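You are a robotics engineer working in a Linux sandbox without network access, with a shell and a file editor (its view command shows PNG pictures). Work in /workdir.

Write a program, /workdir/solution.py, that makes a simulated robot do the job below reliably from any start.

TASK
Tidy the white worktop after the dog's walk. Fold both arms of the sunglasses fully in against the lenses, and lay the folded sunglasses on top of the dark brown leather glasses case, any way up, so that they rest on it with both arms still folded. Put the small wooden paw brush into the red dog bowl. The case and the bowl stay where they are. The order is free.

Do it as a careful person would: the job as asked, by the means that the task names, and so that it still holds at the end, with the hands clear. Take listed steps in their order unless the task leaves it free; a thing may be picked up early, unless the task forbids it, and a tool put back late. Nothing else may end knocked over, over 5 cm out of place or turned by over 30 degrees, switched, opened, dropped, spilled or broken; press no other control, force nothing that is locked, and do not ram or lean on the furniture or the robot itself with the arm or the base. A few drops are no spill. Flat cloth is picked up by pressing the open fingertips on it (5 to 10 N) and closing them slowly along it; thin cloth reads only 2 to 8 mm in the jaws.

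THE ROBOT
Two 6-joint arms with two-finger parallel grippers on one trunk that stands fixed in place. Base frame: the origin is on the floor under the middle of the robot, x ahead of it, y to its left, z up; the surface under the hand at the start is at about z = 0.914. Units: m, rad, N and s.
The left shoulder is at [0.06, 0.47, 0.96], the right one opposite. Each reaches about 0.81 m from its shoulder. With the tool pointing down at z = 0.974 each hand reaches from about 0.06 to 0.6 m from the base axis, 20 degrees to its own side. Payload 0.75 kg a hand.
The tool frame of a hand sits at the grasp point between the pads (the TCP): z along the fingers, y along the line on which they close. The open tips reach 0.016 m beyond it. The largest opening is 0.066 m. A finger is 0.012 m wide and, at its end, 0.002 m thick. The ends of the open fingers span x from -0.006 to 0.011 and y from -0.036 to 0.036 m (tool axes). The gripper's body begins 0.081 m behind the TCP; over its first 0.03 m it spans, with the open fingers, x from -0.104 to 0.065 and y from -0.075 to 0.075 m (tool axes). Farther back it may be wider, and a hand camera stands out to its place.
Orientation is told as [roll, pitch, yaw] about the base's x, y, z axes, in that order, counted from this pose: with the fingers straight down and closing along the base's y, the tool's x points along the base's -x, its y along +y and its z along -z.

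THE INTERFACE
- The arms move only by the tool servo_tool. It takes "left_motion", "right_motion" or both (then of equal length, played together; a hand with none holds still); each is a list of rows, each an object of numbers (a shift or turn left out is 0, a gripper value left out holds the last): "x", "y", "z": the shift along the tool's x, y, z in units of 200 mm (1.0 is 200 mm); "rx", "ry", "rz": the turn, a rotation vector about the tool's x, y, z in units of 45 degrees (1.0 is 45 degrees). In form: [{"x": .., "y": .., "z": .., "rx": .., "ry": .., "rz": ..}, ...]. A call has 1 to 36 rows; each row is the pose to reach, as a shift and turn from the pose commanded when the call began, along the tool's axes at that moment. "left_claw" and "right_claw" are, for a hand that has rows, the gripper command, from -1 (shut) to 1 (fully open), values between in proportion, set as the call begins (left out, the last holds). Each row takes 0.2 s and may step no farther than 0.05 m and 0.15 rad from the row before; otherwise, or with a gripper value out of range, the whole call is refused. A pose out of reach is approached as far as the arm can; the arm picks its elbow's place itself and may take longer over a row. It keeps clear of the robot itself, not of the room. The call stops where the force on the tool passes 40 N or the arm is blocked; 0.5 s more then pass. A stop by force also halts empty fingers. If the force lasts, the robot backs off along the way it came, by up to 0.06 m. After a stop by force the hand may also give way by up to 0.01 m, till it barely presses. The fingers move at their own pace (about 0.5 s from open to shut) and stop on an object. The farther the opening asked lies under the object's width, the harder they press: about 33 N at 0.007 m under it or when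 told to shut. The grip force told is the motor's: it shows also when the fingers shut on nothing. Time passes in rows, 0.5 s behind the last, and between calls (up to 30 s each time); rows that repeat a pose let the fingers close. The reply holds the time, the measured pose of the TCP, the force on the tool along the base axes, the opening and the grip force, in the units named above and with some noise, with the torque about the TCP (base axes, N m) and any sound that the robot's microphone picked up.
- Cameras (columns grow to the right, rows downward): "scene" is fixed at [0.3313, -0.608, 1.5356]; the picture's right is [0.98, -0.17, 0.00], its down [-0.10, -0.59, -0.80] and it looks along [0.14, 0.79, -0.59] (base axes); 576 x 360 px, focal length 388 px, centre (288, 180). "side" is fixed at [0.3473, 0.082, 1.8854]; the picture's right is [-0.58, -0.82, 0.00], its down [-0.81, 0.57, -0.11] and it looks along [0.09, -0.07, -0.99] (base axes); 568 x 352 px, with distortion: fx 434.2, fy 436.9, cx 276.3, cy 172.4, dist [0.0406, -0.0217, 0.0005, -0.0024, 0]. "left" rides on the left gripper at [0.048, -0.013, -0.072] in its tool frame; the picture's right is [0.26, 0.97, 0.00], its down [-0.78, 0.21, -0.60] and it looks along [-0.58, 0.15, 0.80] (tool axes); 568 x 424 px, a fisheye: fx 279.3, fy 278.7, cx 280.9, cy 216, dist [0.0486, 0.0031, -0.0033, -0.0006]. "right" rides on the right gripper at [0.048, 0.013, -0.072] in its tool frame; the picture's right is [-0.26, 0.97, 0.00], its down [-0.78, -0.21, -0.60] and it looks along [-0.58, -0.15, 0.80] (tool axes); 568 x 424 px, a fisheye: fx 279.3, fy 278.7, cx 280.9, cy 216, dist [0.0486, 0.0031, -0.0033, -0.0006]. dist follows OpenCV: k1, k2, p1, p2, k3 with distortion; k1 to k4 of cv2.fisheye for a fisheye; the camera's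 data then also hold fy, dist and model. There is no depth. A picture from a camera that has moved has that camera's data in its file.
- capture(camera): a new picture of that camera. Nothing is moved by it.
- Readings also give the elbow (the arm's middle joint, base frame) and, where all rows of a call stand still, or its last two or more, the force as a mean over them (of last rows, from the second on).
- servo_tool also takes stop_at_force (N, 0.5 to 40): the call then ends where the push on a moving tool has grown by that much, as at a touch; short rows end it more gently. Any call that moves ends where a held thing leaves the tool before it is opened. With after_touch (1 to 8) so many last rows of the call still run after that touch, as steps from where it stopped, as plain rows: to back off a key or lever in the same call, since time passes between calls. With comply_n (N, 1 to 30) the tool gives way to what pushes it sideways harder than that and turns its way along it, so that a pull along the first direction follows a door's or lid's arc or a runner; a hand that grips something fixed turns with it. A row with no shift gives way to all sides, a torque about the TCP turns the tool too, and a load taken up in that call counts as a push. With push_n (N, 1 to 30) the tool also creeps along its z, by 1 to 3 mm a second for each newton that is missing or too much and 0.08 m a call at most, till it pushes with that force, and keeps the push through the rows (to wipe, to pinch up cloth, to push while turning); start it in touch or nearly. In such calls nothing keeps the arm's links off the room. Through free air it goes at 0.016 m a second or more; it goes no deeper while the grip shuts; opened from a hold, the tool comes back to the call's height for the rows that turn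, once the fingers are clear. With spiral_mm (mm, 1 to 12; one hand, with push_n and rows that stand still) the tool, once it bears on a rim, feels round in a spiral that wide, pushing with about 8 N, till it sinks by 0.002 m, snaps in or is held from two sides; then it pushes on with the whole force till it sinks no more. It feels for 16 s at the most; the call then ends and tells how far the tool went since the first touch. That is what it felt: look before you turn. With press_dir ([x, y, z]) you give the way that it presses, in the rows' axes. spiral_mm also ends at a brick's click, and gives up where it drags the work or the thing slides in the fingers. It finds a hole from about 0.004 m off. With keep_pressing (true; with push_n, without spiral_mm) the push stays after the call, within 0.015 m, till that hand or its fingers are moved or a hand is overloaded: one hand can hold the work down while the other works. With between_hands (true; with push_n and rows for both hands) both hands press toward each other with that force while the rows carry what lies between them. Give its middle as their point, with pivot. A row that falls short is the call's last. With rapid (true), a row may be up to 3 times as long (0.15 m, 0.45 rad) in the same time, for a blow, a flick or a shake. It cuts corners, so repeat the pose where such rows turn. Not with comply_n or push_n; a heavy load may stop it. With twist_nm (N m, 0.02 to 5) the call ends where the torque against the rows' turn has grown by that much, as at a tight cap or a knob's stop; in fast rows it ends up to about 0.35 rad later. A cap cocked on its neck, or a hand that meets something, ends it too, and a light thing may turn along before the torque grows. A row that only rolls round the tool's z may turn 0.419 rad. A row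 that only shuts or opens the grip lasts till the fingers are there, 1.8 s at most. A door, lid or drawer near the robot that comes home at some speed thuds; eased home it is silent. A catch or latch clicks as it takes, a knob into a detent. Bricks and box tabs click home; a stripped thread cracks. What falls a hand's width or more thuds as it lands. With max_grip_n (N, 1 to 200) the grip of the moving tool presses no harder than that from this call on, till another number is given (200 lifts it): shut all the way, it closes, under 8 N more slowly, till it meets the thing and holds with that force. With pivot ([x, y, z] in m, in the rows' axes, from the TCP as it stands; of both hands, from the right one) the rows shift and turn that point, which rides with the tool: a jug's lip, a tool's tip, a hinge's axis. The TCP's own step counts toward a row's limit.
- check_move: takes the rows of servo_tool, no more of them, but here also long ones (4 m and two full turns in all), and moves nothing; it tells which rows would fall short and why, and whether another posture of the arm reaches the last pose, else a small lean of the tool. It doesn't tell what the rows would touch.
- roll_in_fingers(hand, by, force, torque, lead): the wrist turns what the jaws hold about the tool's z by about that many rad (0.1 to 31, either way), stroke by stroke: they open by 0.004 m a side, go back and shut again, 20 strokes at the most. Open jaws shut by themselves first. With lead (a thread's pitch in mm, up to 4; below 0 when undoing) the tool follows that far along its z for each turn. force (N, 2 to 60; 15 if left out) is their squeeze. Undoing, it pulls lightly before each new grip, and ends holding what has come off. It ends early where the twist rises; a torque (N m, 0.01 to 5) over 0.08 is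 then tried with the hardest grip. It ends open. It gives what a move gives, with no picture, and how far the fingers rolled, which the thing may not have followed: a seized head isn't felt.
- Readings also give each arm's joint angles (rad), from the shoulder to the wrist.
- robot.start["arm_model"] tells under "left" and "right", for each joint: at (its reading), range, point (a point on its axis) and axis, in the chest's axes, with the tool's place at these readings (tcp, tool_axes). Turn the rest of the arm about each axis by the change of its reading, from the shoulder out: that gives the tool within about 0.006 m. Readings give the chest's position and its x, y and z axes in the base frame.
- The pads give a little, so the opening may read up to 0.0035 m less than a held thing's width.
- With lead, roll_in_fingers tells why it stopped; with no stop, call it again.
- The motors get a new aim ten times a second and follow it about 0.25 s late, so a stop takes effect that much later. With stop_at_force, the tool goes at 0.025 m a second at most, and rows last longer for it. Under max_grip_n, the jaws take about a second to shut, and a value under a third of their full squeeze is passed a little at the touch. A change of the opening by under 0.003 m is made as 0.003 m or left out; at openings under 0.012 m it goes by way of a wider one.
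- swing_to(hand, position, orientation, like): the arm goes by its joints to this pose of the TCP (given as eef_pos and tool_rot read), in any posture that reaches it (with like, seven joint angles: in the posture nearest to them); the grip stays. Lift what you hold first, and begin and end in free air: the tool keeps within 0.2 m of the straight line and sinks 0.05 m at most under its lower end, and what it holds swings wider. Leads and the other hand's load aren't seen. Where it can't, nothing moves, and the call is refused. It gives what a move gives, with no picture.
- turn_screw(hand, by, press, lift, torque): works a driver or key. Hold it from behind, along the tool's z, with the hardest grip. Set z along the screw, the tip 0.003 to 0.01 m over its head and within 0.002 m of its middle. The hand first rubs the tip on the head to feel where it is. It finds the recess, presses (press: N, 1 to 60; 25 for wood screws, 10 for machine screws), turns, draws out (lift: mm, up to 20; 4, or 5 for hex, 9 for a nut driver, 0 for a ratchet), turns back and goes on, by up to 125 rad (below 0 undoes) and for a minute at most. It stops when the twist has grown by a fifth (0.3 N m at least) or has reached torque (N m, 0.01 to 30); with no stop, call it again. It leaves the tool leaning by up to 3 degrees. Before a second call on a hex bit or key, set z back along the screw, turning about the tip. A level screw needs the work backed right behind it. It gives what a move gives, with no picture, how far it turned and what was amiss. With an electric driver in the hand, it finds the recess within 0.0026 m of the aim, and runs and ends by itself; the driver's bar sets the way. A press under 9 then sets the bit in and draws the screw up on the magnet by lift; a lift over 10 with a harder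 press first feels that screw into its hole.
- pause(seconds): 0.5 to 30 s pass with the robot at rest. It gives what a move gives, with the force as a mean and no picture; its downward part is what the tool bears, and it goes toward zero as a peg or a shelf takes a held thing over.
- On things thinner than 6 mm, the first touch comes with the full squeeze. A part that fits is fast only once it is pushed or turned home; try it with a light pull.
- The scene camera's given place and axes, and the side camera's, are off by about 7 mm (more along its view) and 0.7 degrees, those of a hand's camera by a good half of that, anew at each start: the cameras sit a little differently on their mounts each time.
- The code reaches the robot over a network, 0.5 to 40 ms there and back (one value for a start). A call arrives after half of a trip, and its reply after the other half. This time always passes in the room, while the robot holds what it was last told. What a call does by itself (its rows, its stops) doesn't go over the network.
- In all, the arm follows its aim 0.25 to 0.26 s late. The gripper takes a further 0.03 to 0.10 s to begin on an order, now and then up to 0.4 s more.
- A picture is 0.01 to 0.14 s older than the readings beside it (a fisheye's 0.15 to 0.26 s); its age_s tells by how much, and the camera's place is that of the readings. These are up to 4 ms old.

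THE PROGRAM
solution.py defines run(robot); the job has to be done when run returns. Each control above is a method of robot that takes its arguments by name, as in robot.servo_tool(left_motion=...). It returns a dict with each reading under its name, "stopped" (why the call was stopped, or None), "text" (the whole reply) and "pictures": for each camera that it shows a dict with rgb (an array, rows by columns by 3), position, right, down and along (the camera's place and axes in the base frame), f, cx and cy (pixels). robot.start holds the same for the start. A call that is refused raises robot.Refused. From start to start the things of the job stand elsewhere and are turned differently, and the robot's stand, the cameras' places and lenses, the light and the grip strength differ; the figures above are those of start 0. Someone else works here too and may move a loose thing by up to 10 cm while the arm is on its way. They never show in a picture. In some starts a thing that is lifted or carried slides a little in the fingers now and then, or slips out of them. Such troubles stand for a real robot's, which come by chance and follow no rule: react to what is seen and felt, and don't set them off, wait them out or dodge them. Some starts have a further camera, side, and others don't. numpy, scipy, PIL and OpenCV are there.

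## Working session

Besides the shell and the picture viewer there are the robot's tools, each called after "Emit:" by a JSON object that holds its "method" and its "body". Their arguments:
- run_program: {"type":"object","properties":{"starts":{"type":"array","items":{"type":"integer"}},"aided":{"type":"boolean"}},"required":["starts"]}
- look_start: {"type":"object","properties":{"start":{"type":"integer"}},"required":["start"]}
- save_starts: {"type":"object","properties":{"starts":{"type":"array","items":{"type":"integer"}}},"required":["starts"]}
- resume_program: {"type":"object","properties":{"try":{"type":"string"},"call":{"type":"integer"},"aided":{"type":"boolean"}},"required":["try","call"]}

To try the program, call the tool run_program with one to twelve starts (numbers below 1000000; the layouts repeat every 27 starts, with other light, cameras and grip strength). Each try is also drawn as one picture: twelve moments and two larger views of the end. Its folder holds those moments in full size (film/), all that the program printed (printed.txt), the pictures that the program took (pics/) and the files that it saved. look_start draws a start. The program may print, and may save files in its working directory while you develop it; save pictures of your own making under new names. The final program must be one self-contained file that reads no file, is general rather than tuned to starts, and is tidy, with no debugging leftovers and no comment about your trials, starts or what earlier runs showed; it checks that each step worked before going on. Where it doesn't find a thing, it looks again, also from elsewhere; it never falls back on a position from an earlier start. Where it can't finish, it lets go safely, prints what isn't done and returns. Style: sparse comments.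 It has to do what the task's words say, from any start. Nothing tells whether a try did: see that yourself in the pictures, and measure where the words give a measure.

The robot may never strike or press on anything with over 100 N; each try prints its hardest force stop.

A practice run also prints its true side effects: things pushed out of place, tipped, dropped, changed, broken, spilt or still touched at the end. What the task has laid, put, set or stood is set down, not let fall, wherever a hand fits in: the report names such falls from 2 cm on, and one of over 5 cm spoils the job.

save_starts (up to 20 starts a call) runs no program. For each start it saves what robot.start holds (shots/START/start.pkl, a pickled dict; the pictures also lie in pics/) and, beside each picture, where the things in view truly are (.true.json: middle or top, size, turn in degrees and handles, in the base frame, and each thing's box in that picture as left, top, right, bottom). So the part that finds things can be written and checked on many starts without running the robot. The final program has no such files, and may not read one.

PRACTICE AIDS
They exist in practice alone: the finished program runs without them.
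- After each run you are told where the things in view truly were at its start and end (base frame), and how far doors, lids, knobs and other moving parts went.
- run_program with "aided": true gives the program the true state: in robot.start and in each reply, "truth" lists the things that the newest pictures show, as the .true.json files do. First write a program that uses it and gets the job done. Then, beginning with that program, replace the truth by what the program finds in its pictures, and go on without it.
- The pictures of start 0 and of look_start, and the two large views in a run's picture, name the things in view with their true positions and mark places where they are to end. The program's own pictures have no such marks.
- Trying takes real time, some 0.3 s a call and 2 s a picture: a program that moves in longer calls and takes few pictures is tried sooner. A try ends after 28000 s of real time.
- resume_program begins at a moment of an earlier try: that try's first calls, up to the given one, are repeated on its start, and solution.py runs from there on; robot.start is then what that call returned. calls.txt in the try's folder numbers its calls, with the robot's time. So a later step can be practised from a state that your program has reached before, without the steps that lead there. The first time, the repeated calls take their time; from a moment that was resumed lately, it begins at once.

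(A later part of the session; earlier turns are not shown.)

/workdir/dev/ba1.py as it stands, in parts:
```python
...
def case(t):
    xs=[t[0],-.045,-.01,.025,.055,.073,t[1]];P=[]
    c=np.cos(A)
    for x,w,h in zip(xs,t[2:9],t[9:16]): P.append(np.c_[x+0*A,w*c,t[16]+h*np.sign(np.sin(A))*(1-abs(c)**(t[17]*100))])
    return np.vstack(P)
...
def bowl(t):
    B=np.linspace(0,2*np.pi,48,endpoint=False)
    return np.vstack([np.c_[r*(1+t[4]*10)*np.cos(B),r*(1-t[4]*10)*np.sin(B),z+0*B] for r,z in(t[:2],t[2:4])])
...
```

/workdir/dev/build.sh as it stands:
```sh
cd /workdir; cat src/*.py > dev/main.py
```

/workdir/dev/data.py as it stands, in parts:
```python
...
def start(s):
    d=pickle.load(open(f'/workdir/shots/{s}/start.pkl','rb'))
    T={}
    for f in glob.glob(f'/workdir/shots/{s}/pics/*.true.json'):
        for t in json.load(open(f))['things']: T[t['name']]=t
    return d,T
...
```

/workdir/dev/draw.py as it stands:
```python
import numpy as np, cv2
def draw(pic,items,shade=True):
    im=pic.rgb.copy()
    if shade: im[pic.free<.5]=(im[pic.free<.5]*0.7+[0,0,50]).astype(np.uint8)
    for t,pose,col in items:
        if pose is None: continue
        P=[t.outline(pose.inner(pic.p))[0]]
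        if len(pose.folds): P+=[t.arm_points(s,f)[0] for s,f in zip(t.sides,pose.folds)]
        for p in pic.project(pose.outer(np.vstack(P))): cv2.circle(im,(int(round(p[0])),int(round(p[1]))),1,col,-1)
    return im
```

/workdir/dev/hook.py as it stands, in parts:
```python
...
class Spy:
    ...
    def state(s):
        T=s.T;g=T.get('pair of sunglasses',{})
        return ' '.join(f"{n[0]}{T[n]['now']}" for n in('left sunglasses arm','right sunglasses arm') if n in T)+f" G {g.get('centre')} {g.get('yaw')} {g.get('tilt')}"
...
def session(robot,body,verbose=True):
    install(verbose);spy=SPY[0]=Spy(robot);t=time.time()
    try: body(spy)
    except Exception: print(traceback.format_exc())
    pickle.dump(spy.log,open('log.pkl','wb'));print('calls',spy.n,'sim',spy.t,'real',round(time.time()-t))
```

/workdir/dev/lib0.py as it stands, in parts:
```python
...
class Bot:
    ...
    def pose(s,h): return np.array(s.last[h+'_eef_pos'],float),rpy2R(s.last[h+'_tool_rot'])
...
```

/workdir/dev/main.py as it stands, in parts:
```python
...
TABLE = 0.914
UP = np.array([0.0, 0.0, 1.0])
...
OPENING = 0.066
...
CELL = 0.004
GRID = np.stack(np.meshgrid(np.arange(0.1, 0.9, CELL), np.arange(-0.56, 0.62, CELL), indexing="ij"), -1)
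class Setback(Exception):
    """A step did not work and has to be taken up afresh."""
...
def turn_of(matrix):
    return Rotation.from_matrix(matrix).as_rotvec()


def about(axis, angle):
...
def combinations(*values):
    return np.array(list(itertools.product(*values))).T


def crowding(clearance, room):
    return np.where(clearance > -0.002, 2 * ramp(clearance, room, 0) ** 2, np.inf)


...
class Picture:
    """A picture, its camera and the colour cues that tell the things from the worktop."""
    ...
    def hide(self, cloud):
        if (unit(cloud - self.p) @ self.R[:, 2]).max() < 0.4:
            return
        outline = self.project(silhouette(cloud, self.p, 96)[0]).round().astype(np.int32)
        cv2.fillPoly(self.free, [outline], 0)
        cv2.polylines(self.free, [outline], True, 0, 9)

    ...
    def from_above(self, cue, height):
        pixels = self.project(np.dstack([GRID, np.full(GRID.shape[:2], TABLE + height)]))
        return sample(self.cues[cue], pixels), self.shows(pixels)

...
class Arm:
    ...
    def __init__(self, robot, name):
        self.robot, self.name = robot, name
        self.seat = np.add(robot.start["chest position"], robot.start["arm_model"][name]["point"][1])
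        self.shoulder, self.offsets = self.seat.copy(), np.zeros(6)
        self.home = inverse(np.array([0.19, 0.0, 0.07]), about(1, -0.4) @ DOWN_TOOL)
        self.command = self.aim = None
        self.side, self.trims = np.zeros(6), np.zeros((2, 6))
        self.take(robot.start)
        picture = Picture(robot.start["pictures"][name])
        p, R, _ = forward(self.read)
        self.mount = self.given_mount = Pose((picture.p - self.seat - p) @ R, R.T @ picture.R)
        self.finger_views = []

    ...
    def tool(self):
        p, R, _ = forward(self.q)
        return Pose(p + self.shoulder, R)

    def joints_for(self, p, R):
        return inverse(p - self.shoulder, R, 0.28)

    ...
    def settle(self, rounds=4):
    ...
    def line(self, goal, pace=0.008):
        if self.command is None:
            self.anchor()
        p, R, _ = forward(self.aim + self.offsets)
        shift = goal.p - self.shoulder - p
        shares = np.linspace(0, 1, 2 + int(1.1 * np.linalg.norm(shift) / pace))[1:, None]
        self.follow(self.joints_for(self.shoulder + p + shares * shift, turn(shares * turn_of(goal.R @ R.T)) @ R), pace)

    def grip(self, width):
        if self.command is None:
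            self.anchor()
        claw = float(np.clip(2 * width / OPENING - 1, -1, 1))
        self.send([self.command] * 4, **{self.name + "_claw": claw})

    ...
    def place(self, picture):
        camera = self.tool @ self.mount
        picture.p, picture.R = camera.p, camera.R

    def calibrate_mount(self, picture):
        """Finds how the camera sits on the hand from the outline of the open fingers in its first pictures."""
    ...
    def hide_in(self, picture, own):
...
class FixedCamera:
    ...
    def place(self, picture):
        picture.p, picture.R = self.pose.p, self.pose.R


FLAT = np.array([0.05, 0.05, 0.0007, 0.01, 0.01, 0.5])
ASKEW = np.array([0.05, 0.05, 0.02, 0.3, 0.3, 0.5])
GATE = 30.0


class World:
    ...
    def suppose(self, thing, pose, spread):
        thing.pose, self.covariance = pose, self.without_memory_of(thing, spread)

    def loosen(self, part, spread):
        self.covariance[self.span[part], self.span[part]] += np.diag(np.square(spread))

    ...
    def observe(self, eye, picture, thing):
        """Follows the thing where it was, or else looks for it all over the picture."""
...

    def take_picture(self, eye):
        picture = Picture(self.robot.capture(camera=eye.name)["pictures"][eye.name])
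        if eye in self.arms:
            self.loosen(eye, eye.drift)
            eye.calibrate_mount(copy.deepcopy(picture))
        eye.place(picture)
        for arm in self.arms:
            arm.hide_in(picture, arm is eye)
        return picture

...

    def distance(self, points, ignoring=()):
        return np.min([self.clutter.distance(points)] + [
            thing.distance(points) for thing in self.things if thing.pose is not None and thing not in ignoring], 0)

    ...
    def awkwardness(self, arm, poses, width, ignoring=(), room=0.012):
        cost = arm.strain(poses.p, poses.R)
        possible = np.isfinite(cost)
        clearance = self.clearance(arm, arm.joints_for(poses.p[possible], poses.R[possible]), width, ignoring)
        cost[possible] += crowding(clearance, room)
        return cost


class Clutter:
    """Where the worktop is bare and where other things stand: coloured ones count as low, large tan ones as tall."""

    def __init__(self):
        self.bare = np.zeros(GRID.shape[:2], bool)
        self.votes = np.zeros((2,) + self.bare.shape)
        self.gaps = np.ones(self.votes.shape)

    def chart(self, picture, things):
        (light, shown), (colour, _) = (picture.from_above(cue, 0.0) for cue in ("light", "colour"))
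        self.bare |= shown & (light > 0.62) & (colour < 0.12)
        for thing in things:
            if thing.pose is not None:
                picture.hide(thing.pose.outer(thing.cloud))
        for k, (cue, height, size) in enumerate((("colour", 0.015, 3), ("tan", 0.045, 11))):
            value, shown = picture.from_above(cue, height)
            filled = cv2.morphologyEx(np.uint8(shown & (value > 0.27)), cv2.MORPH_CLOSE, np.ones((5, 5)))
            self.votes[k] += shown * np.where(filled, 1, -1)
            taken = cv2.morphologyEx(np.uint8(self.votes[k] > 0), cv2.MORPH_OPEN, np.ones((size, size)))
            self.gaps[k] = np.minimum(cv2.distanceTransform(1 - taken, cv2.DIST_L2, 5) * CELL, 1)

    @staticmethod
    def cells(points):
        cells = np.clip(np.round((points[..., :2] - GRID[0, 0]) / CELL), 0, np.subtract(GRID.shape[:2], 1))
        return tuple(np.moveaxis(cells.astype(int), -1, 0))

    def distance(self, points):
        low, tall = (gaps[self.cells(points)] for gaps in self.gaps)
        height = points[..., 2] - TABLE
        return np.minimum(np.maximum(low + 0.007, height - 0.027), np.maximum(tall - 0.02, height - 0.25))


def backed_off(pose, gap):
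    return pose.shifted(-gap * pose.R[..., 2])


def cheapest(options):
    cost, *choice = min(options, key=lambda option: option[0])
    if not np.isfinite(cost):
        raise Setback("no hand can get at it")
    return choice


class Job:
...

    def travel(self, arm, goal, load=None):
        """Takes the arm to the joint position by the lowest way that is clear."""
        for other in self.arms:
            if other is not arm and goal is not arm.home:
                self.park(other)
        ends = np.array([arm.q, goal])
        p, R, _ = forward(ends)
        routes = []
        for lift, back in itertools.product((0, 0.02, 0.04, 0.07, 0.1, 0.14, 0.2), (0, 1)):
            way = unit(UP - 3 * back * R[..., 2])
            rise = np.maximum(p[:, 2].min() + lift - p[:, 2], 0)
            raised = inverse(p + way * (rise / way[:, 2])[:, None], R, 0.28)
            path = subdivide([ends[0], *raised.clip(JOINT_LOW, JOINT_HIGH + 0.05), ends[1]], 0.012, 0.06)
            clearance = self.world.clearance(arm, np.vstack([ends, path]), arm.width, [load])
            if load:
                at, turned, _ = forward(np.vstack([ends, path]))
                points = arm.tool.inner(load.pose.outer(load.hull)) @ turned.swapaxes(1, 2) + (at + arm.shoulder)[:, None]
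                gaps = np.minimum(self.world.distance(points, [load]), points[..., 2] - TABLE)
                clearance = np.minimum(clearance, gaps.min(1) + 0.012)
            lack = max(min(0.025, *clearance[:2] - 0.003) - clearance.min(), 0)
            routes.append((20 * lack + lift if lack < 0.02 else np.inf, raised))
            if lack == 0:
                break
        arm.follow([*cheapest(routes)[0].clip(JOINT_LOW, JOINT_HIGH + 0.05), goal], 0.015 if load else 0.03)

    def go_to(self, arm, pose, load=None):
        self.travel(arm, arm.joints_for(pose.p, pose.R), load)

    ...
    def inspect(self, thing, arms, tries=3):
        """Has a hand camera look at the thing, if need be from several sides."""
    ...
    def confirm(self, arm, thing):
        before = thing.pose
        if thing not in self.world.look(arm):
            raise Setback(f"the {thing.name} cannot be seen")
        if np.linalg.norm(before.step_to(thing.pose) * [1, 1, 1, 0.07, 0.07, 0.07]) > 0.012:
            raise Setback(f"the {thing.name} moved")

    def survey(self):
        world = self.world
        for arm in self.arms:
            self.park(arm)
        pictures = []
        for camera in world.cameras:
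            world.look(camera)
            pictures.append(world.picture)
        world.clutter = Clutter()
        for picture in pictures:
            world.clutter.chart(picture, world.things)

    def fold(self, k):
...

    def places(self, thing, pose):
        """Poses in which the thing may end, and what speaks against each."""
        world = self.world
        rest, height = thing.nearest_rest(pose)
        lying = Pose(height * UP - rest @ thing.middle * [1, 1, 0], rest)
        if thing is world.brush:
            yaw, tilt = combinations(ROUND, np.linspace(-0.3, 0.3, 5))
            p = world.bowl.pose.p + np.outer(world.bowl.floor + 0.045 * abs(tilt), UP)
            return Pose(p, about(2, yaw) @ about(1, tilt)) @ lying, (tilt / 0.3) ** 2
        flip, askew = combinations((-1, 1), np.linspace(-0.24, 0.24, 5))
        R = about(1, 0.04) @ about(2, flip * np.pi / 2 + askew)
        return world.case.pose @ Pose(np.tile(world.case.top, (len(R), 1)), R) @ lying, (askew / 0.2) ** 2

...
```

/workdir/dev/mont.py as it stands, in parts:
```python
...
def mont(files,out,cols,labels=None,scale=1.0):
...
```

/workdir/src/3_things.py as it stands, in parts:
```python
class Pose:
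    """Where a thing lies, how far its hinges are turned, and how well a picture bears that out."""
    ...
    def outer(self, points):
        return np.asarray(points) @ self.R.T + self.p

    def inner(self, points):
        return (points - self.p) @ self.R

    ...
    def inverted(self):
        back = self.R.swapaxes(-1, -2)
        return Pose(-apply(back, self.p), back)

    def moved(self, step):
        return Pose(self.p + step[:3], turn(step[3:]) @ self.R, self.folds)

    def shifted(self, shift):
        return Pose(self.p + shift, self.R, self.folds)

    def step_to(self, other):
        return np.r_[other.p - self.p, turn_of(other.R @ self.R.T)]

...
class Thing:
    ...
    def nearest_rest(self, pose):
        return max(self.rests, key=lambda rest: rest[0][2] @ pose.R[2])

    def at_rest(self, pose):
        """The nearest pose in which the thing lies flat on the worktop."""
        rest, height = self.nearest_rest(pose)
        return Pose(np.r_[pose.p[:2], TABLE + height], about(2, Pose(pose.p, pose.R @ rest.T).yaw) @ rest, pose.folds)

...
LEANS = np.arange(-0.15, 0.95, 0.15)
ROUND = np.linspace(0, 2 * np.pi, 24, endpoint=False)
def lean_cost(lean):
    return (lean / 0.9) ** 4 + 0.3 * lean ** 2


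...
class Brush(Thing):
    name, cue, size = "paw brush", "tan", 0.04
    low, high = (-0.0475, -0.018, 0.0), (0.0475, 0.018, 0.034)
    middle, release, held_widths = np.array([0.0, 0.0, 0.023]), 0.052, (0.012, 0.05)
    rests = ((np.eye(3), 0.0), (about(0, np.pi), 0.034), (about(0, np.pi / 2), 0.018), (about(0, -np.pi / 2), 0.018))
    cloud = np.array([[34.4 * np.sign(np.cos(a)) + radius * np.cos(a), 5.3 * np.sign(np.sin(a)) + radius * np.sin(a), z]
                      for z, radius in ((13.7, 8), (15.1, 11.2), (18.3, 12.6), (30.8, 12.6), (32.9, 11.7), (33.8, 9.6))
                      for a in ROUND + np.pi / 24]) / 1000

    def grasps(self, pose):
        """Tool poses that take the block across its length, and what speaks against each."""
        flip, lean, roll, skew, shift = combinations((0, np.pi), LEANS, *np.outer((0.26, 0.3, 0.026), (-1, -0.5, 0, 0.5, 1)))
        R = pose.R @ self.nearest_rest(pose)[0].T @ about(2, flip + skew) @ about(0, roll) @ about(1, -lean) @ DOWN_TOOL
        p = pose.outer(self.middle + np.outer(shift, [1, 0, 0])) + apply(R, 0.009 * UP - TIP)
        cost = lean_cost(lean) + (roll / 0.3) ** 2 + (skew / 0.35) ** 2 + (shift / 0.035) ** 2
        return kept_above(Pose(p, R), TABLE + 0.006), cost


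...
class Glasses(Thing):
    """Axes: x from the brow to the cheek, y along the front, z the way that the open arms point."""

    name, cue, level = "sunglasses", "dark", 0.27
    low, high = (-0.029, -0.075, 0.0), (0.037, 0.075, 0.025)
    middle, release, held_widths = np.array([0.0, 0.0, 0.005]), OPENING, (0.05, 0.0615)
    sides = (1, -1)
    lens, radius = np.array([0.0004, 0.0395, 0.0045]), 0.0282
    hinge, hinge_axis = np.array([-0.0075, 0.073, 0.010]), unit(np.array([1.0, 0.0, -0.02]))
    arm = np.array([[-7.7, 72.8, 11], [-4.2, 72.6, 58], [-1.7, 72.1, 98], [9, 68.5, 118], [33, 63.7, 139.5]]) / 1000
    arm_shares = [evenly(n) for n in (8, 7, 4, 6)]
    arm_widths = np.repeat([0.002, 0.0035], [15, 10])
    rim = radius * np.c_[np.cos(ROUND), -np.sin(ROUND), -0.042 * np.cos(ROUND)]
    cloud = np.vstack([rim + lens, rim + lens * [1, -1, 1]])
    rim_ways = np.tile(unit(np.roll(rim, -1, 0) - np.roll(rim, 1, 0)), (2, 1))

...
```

View /workdir/dev/a.png

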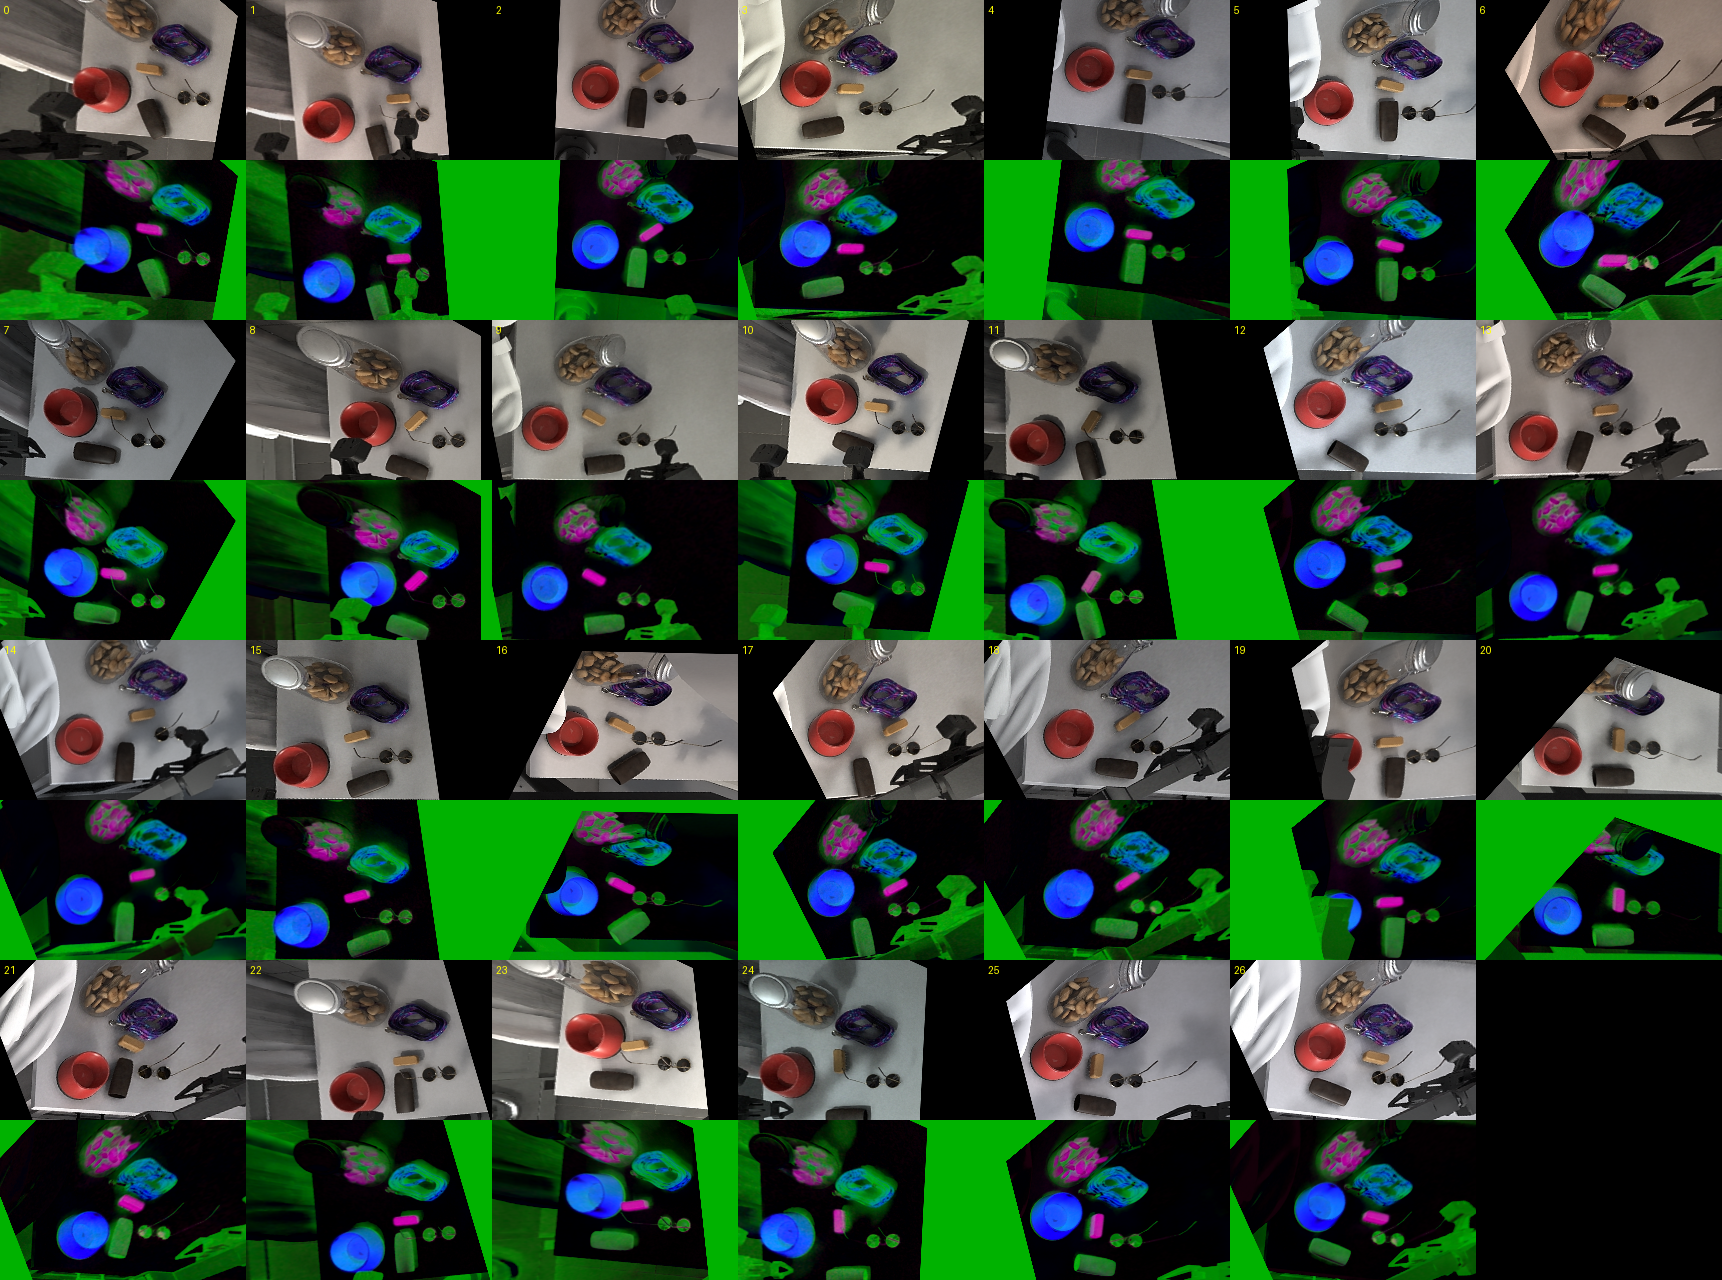

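```bash
cd /workdir && python - <<'EOF'
import re
p='src/5_world.py';s=open(p).read()
i=s.index('class Clutter:')
s=s[:i]+'''class Clutter:
    """Where the worktop is bare and where other things stand: coloured ones count as low, large tan ones as tall."""

    def __init__(self, pictures=(), things=()):
        self.bare = np.zeros(GRID.shape[:2], bool)
        for picture in pictures:
            (light, shown), (colour, _) = (picture.from_above(cue, 0.0) for cue in ("light", "colour"))
            self.bare |= shown & (light > 0.5) & (colour < 0.12)
            for thing in things:
                picture.hide(thing.pose.outer(thing.cloud))
        self.low, self.tall = self.gaps(pictures, "colour", 0.015, 2), self.gaps(pictures, "tan", 0.045, 9)

    @staticmethod
    def gaps(pictures, cue, height, blur):
        """How far each cell lies from the nearest patch of that cue."""
        total, count = np.zeros((2,) + GRID.shape[:2])
        for picture in pictures:
            value, shown = picture.from_above(cue, height)
            total, count = total + (shown & (value > 0.2)), count + shown
        free = cv2.GaussianBlur(total / np.maximum(count, 1), (0, 0), blur) < 0.25 + 0.03 * blur
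        return np.minimum(cv2.distanceTransform(np.uint8(free), cv2.DIST_L2, 5) * CELL, 1)

    @staticmethod
    def cells(points):
        cells = np.clip(np.round((points[..., :2] - GRID[0, 0]) / CELL), 0, np.subtract(GRID.shape[:2], 1))
        return tuple(np.moveaxis(cells.astype(int), -1, 0))

    def distance(self, points):
        cells, height = self.cells(points), points[..., 2] - TABLE
        return np.minimum(np.maximum(self.low[cells] + 0.007, height - 0.027),
                          np.maximum(self.tall[cells] - 0.03, height - 0.25))
'''
s=s.replace('''ASKEW = np.array([0.05, 0.05, 0.02, 0.3, 0.3, 0.5])
''','''ASKEW = np.array([0.05, 0.05, 0.02, 0.3, 0.3, 0.5])
HANDLED = np.array([0.003, 0.003, 0.002, 0.04, 0.04, 0.05])
''')
a=s.index('    def take_picture(self, eye):');b=s.index('    def distance(self, points, ignoring=()):')
s=s[:a]+'''    def observe_load(self, arm, picture):
        thing = arm.load
        fit = thing.fit(picture, thing.pose, 0.01, 0.15)
        if fit.good:
            surprise = thing.pose.step_to(fit)
            for spread in (HANDLED, ASKEW):
                pull = np.linalg.solve(np.diag(spread ** 2) + fit.noise, surprise)
                if surprise @ pull < GATE / 3:
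                    break
            thing.pose, thing.sighting = Pose(thing.pose.p, thing.pose.R, fit.folds).moved(spread ** 2 * pull), fit
            arm.held = arm.tool.inverted() @ thing.pose
        return fit.good

    def take_picture(self, eye):
        picture = Picture(self.robot.capture(camera=eye.name)["pictures"][eye.name])
        if eye in self.arms:
            self.loosen(eye, eye.drift)
            eye.calibrate_mount(copy.deepcopy(picture))
        eye.place(picture)
        for arm in self.arms:
            arm.hide_in(picture, arm is eye)
        return picture

    def look(self, eye):
        """Takes a picture and returns the things that it bears out."""
        self.picture, seen, loads = self.take_picture(eye), [], [arm.load for arm in self.arms]
        for arm in self.arms:
            if arm.load:
                arm.load.pose = arm.tool @ arm.held
                if arm is eye and self.observe_load(arm, self.picture):
                    seen.append(arm.load)
                self.picture.hide(arm.load.pose.outer(arm.load.cloud))
        for thing in self.things:
            if thing not in loads and self.observe(eye, self.picture, thing):
                seen.append(thing)
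                eye.place(self.picture)
        return seen

'''+s[b:]
open(p,'w').write(s)

p='src/4_arm.py';s=open(p).read()
s=s.replace("        self.command = self.aim = None\n","        self.command = self.aim = self.load = self.held = None\n")
open(p,'w').write(s)

p='src/6_job.py';s=open(p).read()
s=s.replace('''    def travel(self, arm, goal, load=None):
        """Takes the arm to the joint position by the lowest way that is clear."""
''','''    def travel(self, arm, goal):
        """Takes the arm to the joint position by the lowest way that is clear."""
        load = arm.load
''')
s=s.replace("points = arm.tool.inner(load.pose.outer(load.hull)) @","points = arm.held.outer(load.hull) @")
s=s.replace('''    def go_to(self, arm, pose, load=None):
        self.travel(arm, arm.joints_for(pose.p, pose.R), load)''','''    def go_to(self, arm, pose):
        self.travel(arm, arm.joints_for(pose.p, pose.R))''')
s=s.replace('''        world.clutter = Clutter()
        for picture in pictures:
            world.clutter.chart(picture, world.things)
''','''        world.clutter = Clutter(pictures, [thing for thing in world.things if thing.pose is not None])
''')
i=s.index('    def places(self, thing, pose):')
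s=s[:i]+'''    def goals(self, thing):
        """Poses in which the thing may end, and what speaks against each."""
        world = self.world
        rest, height = thing.nearest_rest(thing.pose)
        lying = Pose(height * UP - rest @ thing.middle * [1, 1, 0], rest)
        if thing is world.brush:
            yaw, tilt = combinations(ROUND, np.linspace(-0.3, 0.3, 5))
            p = world.bowl.pose.p + np.outer(world.bowl.floor + 0.045 * abs(tilt), UP)
            return Pose(p, about(2, yaw) @ about(1, tilt)) @ lying, (tilt / 0.3) ** 2
        flip, askew = combinations((-1, 1), np.linspace(-0.24, 0.24, 5))
        R = about(1, 0.04) @ about(2, flip * np.pi / 2 + askew)
        return world.case.pose @ Pose(np.tile(world.case.top, (len(R), 1)), R) @ lying, (askew / 0.2) ** 2

    def free_spots(self, thing, around):
        """Poses nearby in which the thing would lie free on the bare worktop, and what speaks against each."""
        world, lying = self.world, thing.at_rest(around)
        x, y, yaw = combinations(*[np.linspace(-0.12, 0.12, 13)] * 2, np.linspace(-1.2, 1.2, 7))
        spots = Pose(lying.p + np.c_[x, y, 0 * x], about(2, yaw) @ lying.R)
        points = spots.p[:, None] + thing.hull @ spots.R.swapaxes(1, 2)
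        bare = world.clutter.bare[world.clutter.cells(points)] | (np.linalg.norm(points - lying.p, axis=-1) < 0.09)
        cost = crowding(world.distance(points, [thing]).min(1) - 0.008, 0.015) + 3 * np.hypot(x, y)
        free = np.isfinite(cost) & (bare.mean(1) > 0.8)
        return spots[free], cost[free]

    def placing_costs(self, arm, thing, places, grasps):
        """For each of the grasps (rows), what speaks against each of the places."""
        ignoring = [thing, self.world.case] if thing is self.world.glasses else [thing]
        return self.world.awkwardness(arm, places[0] @ grasps[:, None], thing.release, ignoring) + places[1]

    def plan(self, thing):
        """The arm and grasp that take the thing to its goal, or else to a spot from which that is easy."""
        world, goals = self.world, self.goals(thing)
        tools, oddness = thing.grasps(thing.pose)
        grasps = thing.pose.inverted() @ tools
        taking = {arm: oddness + world.awkwardness(arm, tools, OPENING, [thing]) for arm in self.arms}

        def options(places, tried):
            for arm, cost in taking.items():
                best = np.argsort(cost)[:tried]
                total = cost[best, None] + self.placing_costs(arm, thing, places, grasps[best])
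                i, k = np.unravel_index(total.argmin(), total.shape)
                yield total[i, k], arm, grasps[best[i]], None if places is goals else places[0][k]

        ways = list(options(goals, 150))
        if min(way[0] for way in ways) > 2.5:
            spots, costs = self.free_spots(thing, thing.pose)
            plain = np.argsort(oddness - lean_cost(np.arccos(-tools.R[:, 2, 2].clip(-1, 1))))[:48]
            onward = np.min([self.placing_costs(arm, thing, (spots, costs), grasps[plain]).T + oddness[plain]
                             + self.placing_costs(arm, thing, goals, grasps[plain]).min(1) for arm in self.arms], (0, 2))
            good = np.argsort(onward)[:150]
            if len(good):
                ways += options((spots[good], onward[good]), 60)
        self.ways = ways
        return cheapest(ways)

    def check_hold(self, arm):
        thing = arm.load
        if not thing.held_widths[0] < arm.width < thing.held_widths[1]:
            raise Setback(f"the {thing.name} is not properly in the fingers")

    def pick(self, arm, thing, grasp):
        self.go_to(arm, backed_off(thing.pose @ grasp, 0.06))
        if arm.width < 0.064:
            arm.grip(OPENING)
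        self.confirm(arm, thing)
        arm.line(backed_off(thing.pose @ grasp, thing.approach))
        arm.settle()
        self.confirm(arm, thing)
        arm.line(backed_off(thing.pose @ grasp, thing.approach - 0.012), 0.005)
        arm.settle()
        arm.line(thing.pose @ grasp, 0.004)
        arm.grip(0.0)
        held = arm.tool.inverted() @ thing.pose
        arm.load, arm.held = thing, held
        self.check_hold(arm)
        arm.line(arm.tool.shifted(0.02 * UP), 0.005)
        self.world.look(arm)
        self.check_hold(arm)

    def put(self, arm, base, places):
        """Sets the load down in one of the places, looking at it and at its base on the way."""
        world, thing = self.world, arm.load

        def target():
            poses, costs = places()
            grasp = arm.held.inverted()
            costs = self.placing_costs(arm, thing, (poses, costs), grasp[None])[0]
            costs += 0.2 * np.linalg.norm(turn_of(poses.R @ (arm.tool @ arm.held).R.T), axis=1)
            return cheapest([(costs.min(), poses[costs.argmin()] @ grasp)])[0]

        for _ in range(4):
            self.go_to(arm, target().shifted(thing.hover * UP))
            self.check_hold(arm)
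            seen = world.look(arm)
            if np.linalg.norm((target().p - arm.tool.p)[:2]) < 0.008:
                break
        goal = target()
        arm.line(goal.shifted(0.012 * UP), 0.006)
        arm.settle(2)
        world.look(arm)
        goal = target()
        arm.line(goal.shifted(0.001 * UP), 0.004)
        self.let_go(arm)
        world.look(arm)
        arm.line(backed_off(goal, 0.03), 0.005)

    def let_go(self, arm):
        thing, arm.load = arm.load, None
        self.world.suppose(thing, arm.tool @ arm.held, 3 * HANDLED)
        arm.grip(thing.release)

    def transfer(self, thing, base):
        arm, grasp, spot = self.plan(thing)
        if spot is None:
            self.inspect(base, [arm])
        self.inspect(thing, [arm])
        arm, grasp, spot = self.plan(thing)
        self.pick(arm, thing, grasp)
        if spot is None:
            self.put(arm, base, lambda: self.goals(thing))
        else:
            self.put(arm, None, lambda: (spot[None], np.zeros(1)))
        self.inspect(thing, [arm])
        return spot is None
'''
open(p,'w').write(s)
p='src/3_things.py';s=open(p).read()
s=s.replace("""0.052, (0.012, 0.05)
""","""0.052, (0.012, 0.05)
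    approach, hover = 0.035, 0.06
""").replace("""OPENING, (0.05, 0.0615)
""","""OPENING, (0.05, 0.0615)
    approach, hover = 0.025, 0.02
""")
open(p,'w').write(s)
EOF
sh dev/build.sh
cat > dev/t_plan.py <<'EOF'
import sys,time,pickle;sys.path.insert(0,'dev')
from main import *
from data import *
class R:
    def capture(s,camera): return s.start
N=['dog food bowl','pair of sunglasses','leather glasses case','paw brush']
def setup(s):
    r=R();r.start,T=start(s);j=Job(r);w=j.world
    for t,n in zip(w.things,N): t.pose=Pose(np.r_[T[n]['centre'][:2],TABLE],about(2,np.radians(T[n]['yaw']+90*(t is w.glasses))),np.radians([87,82]) if t is w.glasses else ())
    w.clutter=Clutter([w.take_picture(c) for c in w.cameras],w.things)
    return j,w
if __name__=='__main__':
  from mont import mont
  ims=[]
  for s in range(27):
    j,w=setup(s);o=[];t0=time.time()
    im=np.dstack([w.clutter.bare*120]*3).astype(np.uint8);im[w.clutter.low==0]=[0,0,255];im[w.clutter.tall<=0.03]=[255,200,0]
    G=np.dstack([GRID,np.full(GRID.shape[:2],TABLE+.005)])
    for t in w.things: im[t.distance(G)<0]=[0,255,0]
    for t in(w.glasses,w.brush):
        try: a,g,sp=j.plan(t)
        except Setback: o.append('none');continue
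        o.append(f'{np.round([x[0] for x in j.ways],1)} {a.name[0]} lean {np.arccos(-g.R[2,2]):.2f}')
        if sp is not None: t.pose=sp;im[t.distance(G)<0]=[255,0,0]
    print(s,' | '.join(o),round(time.time()-t0,1))
    ims.append(im[::-1,::-1].copy())
  mont(ims,'dev/a.png',6,list(range(27)))
EOF
python dev/t_plan.py
```

```text
0 [0.1 inf] r lean 0.15 | [inf inf 6.9 inf] r lean 0.79 0.8
1 [0.2 1.1] r lean 0.15 | [inf 2.2] l lean 0.60 0.6
2 [0.2 inf] r lean 0.30 | none 0.5
3 [6.  0.3] l lean 0.30 | [inf 0.1] l lean 0.30 0.7
4 [0.2 inf] r lean 0.30 | [inf inf 7.4 inf] r lean 0.79 0.3
5 [0.1 inf] r lean 0.15 | [inf 4.3 1.  3.8] r lean 0.60 1.0
6 [0.2 2. ] r lean 0.30 | [inf 0.1] l lean 0.30 0.5
7 [1.6 0.3] l lean 0.30 | [inf 0.4] l lean 0.33 0.6
8 [0.1 6. ] r lean 0.00 | [1.9 1.1] l lean 0.75 0.4
9 [0.3 0.2] l lean 0.45 | [inf 0.1] l lean 0.15 0.8
10 [0.5 3.1] r lean 0.60 | [inf 2.7 1.8 2.7] r lean 0.76 0.6
11 [1.  0.2] l lean 0.15 | [inf  0.] l lean 0.00 0.7
12 [0.3 2.3] r lean 0.45 | [inf 2.8 3.3 2.9] l lean 0.75 0.9
13 [3.5 0.5] l lean 0.60 | [inf  1.] l lean 0.45 0.7
14 [0.7 inf] r lean 0.60 | [inf 1.4] l lean 0.75 0.5
15 [0.5 0.2] l lean 0.45 | [inf  0.] l lean 0.15 0.7
16 [0.3 inf] r lean 0.30 | [inf 1.8] l lean 0.52 0.5
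17 [0.2 inf] r lean 0.30 | [inf 2.7 2.3 3.3] r lean 0.65 1.0
18 [0.2 5.6] r lean 0.30 | [inf 1.1] l lean 0.75 0.5
19 [0.1 inf] r lean 0.15 | [2.2 1. ] l lean 0.60 0.6
20 [0.2 3.1] r lean 0.15 | [inf 0.5] l lean 0.47 0.6
21 [1.3 2.3] r lean 0.60 | [inf 5.  8.7 7.5] l lean 0.79 1.2
22 [0.1 inf] r lean 0.15 | [1.5 3.4] r lean 0.45 0.7
23 [0.7 6.8] r lean 0.60 | [inf 1.6] l lean 0.52 0.3
24 [0.3 0.1] l lean 0.30 | [inf  0.] l lean 0.00 0.9
25 [0.2 0.2] r lean 0.30 | [inf  0.] l lean 0.00 0.7
26 [0.9 1.4] r lean 0.75 | [inf  2.] l lean 0.76 0.4
```

View /workdir/dev/a.png

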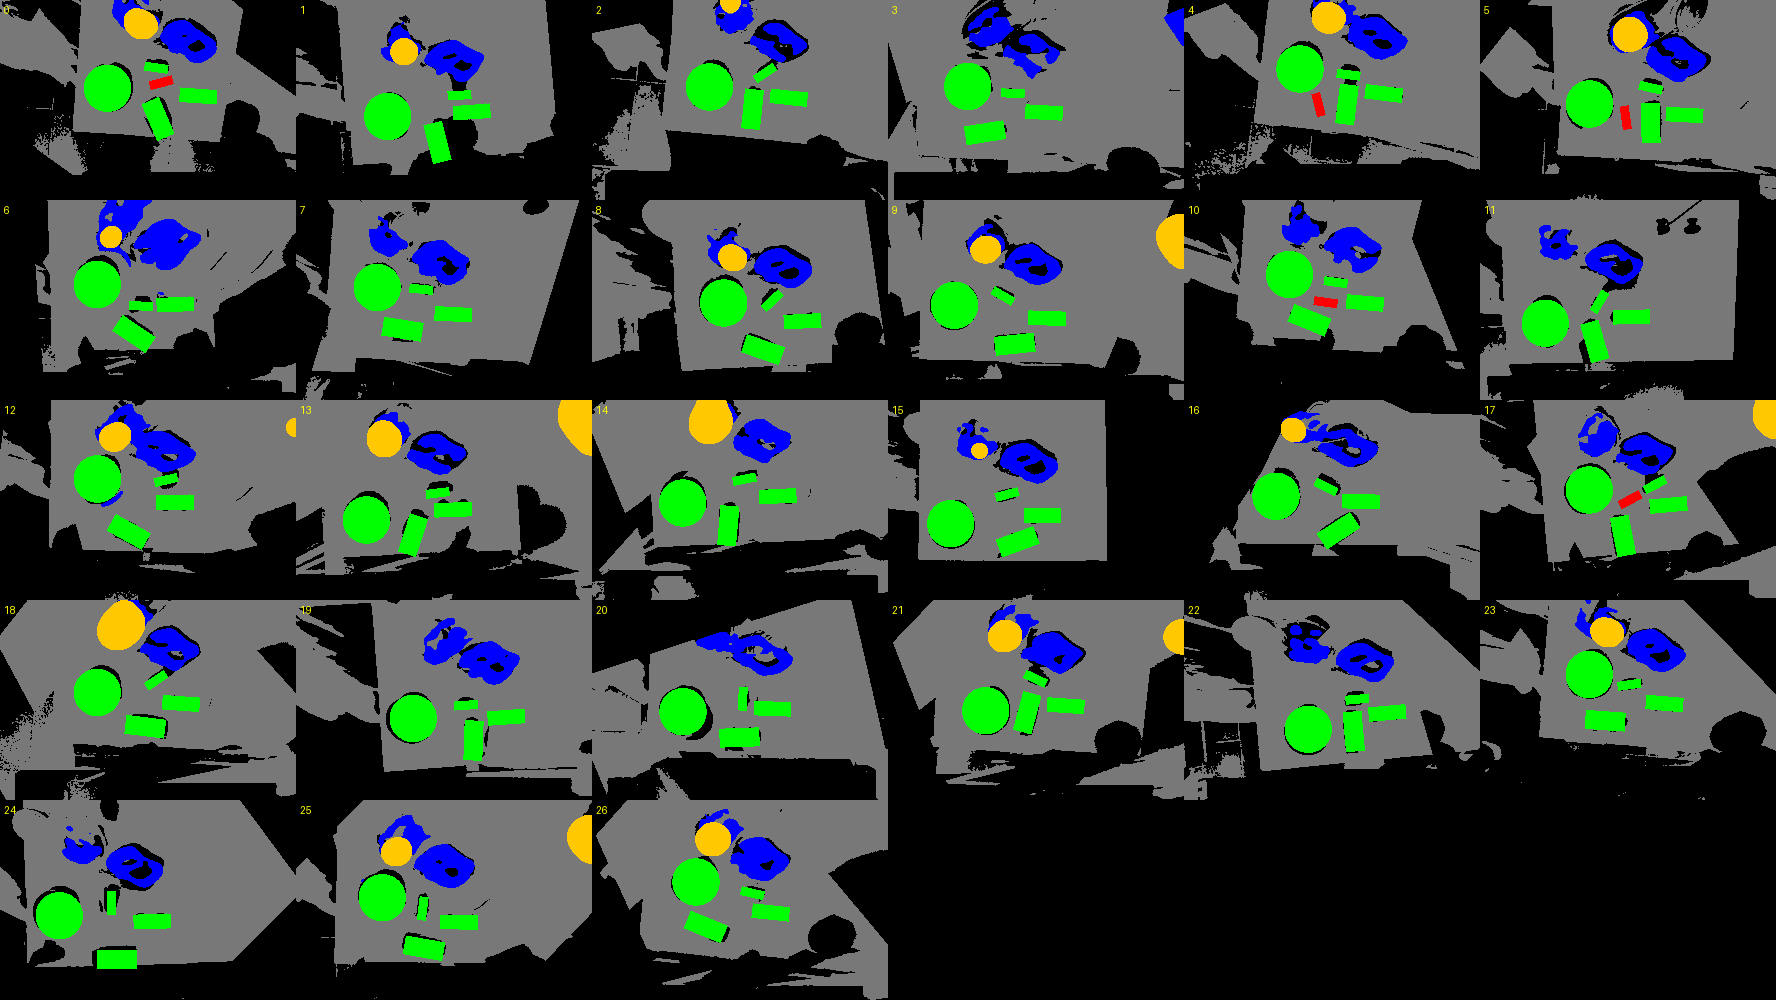

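```bash
cd /workdir && python - <<'EOF'
p='src/5_world.py';s=open(p).read()
s=s.replace('''        total, count = np.zeros((2,) + GRID.shape[:2])
        for picture in pictures:
            value, shown = picture.from_above(cue, height)
            total, count = total + (shown & (value > 0.2)), count + shown
        free = cv2.GaussianBlur(total / np.maximum(count, 1), (0, 0), blur) < 0.25 + 0.03 * blur
''','''        marked = np.zeros(GRID.shape[:2])
        for picture in pictures:
            value, shown = picture.from_above(cue, height)
            marked[shown & (value > 0.21)] = 1
        free = cv2.GaussianBlur(marked, (0, 0), blur) < 0.38
''')
open(p,'w').write(s)
p='src/3_things.py';s=open(p).read()
s=s.replace("""combinations((0, np.pi), LEANS, *np.outer((0.26, 0.3, 0.026), (-1, -0.5, 0, 0.5, 1)))""","""combinations(
            (0, np.pi), LEANS, np.linspace(-0.42, 0.42, 7), np.linspace(-0.54, 0.54, 7), np.linspace(-0.026, 0.026, 5))""")
open(p,'w').write(s)
EOF
sh dev/build.sh; python dev/t_plan.py | cut -d'|' -f2 | nl -v0 | awk '$1==0||$1==2||$1==4||$1==21||$1==5'
cat > solution.py <<'EOF'
import sys
sys.path.insert(0,'/workdir/dev')
from hook import *
from main import *
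def body(r):
    j=Job(r);w=j.world;g=w.glasses
    j.survey();j.inspect(g,j.arms)
    j.fold(0);print(r.state());j.fold(1);print(r.state())
    for _ in range(2):
        if j.transfer(w.brush,w.bowl): break
    j.transfer(g,w.case);print(r.state())
    j.survey()
def run(robot): session(robot,body)
EOF
```

```text
     0	 [inf 9.4 6.4 inf] r lean 0.84 0.8
     2	 none 0.6
     4	 [inf inf 7.5 inf] r lean 0.79 0.3
     5	 [inf 4.4 1.  3.9] r lean 0.60 1.0
    21	 [inf 5.4 8.6 6.2] l lean 0.61 0.9
```

Emit:
{"method": "run_program", "body": {"starts": [6], "aided": true}}

```text
start 6: the program ran to its end; ended at 129 s after 69 calls; force stops 0; side effects: temple right is still touched; picture: runs/012_start6/film.png
truly, at the start (base frame, m): left sunglasses arm middle [0.48, -0.009, 0.997], turned to 0.0 degrees (shut 0.0, open 87.0); right sunglasses arm middle [0.484, -0.15, 0.997], turned to 0.0 degrees (shut 0.0, open 87.0); pair of sunglasses middle [0.48, -0.079, 0.917], turned -88.0 degrees; leather glasses case middle [0.362, 0.086, 0.93], turned 56.0 degrees; paw brush middle [0.474, 0.057, 0.931], turned -91.0 degrees; dog food bowl middle [0.56, 0.233, 0.941], turned -88.0 degrees; jar clasp middle [0.709, 0.124, 1.08], turned to 0.0 degrees (shut 0.0, open 75.0)
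truly, at the end (base frame, m): left sunglasses arm middle [0.527, -0.128, 0.979], turned to 87.0 degrees (shut 0.0, open 87.0); right sunglasses arm middle [0.512, -0.154, 0.987], turned to 62.4 degrees (shut 0.0, open 87.0); pair of sunglasses middle [0.53, -0.122, 0.974], turned -121.0 degrees; leather glasses case middle [0.362, 0.086, 0.93], turned 56.0 degrees; paw brush middle [0.56, 0.233, 0.941], turned -75.0 degrees; dog food bowl middle [0.562, 0.239, 0.941], turned -88.0 degrees; lead loop clamp middle [0.696, -0.06, 0.931], turned 65.0 degrees; dotted dog lead middle [0.688, -0.014, 0.93], its own corners [[0.648, 0.062, 0.915], [0.693, -0.06, 0.915], [0.693, -0.06, 0.945], [0.648, 0.062, 0.945]], 19% lying open; snap hook middle [0.662, 0.101, 0.931], turned -120.0 degrees; left drawer middle [0.563, 0.051, 0.741], slid to 0.0 (shut 0.0, open 0.42); jar clasp middle [0.709, 0.124, 1.08], turned to 0.0 degrees (shut 0.0, open 75.0); dog biscuit middle [0.744, 0.13, 0.969], turned -26.0 degrees; dog biscuit middle [0.721, 0.151, 0.958], turned 67.0 degrees; dog biscuit middle [0.754, 0.126, 0.947], turned -33.0 degrees; dog biscuit middle [0.718, 0.156, 1.021], turned -37.0 degrees; dog biscuit middle [0.713, 0.167, 0.998], turned 84.0 degrees
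truly, parts that move: left sunglasses arm turns from 0 (shut) to 87 (open) degrees: 0 at the start, 0 to 87 on the way, 87 at the end; right sunglasses arm turns from 0 (shut) to 87 (open) degrees: 0 at the start, 0 to 63.2 on the way, 62.4 at the end; jar clasp turns from 0 (shut) to 75 (open) degrees: 0 at the start, 0 to 0 on the way, 0 at the end; right drawer slides from 0 (shut) to 420 (open) mm: 0 at the start, 0 to 0 on the way, 0 at the end; left drawer slides from 0 (shut) to 420 (open) mm: 0 at the start, 0 to 0 on the way, 0 at the end; crate bolt slides from 0 (shut) to 43 (open) mm: 0 at the start, 0 to 0 on the way, 0 at the end
.3] [-19.9, 16.0, -7.2]
  37 look left | sungl [548 -85 914] y-28 t0 f[87.  1.] [0.33 0.99] | paw b [476  61 914] y89 t0 | missed ['glasses case']
  38 follow left [477.  67. 968.] lag [0.7 0.1 1.3] t 75.0
  41 settle [-0.7 -0.2 -0.4] [25.4, -21.1, 4.5]
  42 follow left [476.  61. 942.] lag [-0.   0.8 -3.3] t 80.0
  43 grip (0.0,) 0.0348 33.0
  44 follow left [475.  61. 957.] lag [-0.6  0.1 -3.5] t 83.2
  45 look left | paw b [475  61 930] y89 t0 | sungl [548 -84 914] y-28 t0 f[86.  2.] [0.41 0.78] | missed ['glasses case']
  46 follow left [ 562.  237. 1017.] lag [ 1.5 -0.9  6.6] t 87.8
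  47 look left | paw b [562 238 991] y90 t1 | missed ['glasses case']
  48 follow left [560. 238. 962.] lag [-1.   0.3 -0.5] t 90.8
  48 settle [-1.   0.3 -0.5] [24.8, -9.5, 4.1]
  49 look left | paw b [559 239 933] y90 t1 | missed ['glasses case']
  50 follow left [560. 238. 955.] lag [-0.7  0.5  0.7] t 92.9
  51 grip (0.052,) 0.0518 0.1
  52 look left | bowl | paw b [559 237 925] y105 t1 | missed ['glasses case']
  53 follow left [558. 246. 984.] lag [-0.6 -0.5  2.7] t 96.8
  54 follow left [ 531.  250. 1019.] lag [-0.5  1.5 -0.6] t 100.1
  55 grip (0.066,) 0.0659 0.0
  56 look left | bowl | paw b [559 236 924] y105 t1 | missed ['glasses case']
  57 follow left [ 252.  467. 1026.] lag [ 0.6 -1.2 -3.4] t 106.2
  58 follow right [ 342.   58. 1006.] lag [-0.4 -0.9  0.4] t 112.7
  59 look right | case | missed []
  60 follow right [492. -74. 996.] lag [-0.6 -1.6 -1. ] t 116.7
  61 look right | sungl [548 -84 914] y-28 t0 f[87.  2.] [0.58 0.2 ] | missed []
  62 follow right [ 525. -137.  992.] lag [-0.4 -0.9  2. ] t 123.0
  63 look right | sungl [548 -84 914] y-28 t0 f[87.  2.] [0. 0.] | missed []
  64 follow right [ 530. -127.  966.] lag [ 1.6 -0.4  9.4] t 125.0
  68 settle [ 0.9 -0.1  9.7] [6.6, 1.5, 0.8]
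  69 look right |  | missed ['sunglasses']
Traceback (most recent call last):
  File "/workdir/dev/hook.py", line 54, in session
    try: body(spy)
         ~~~~^^^^^
  File "solution.py", line 11, in body
    j.transfer(g,w.case);print(r.state())
    ~~~~~~~~~~^^^^^^^^^^
  File "/workdir/dev/main.py", line 1217, in transfer
    self.pick(arm, thing, grasp)
    ~~~~~~~~~^^^^^^^^^^^^^^^^^^^
  File "/workdir/dev/main.py", line 1167, in pick
    self.confirm(arm, thing)
    ~~~~~~~~~~~~^^^^^^^^^^^^
  File "/workdir/dev/main.py", line 1061, in confirm
    raise Setback(f"the {thing.name} cannot be seen")
main.Setback: the sunglasses cannot be seen

calls 69 sim 128.7 real 126
```

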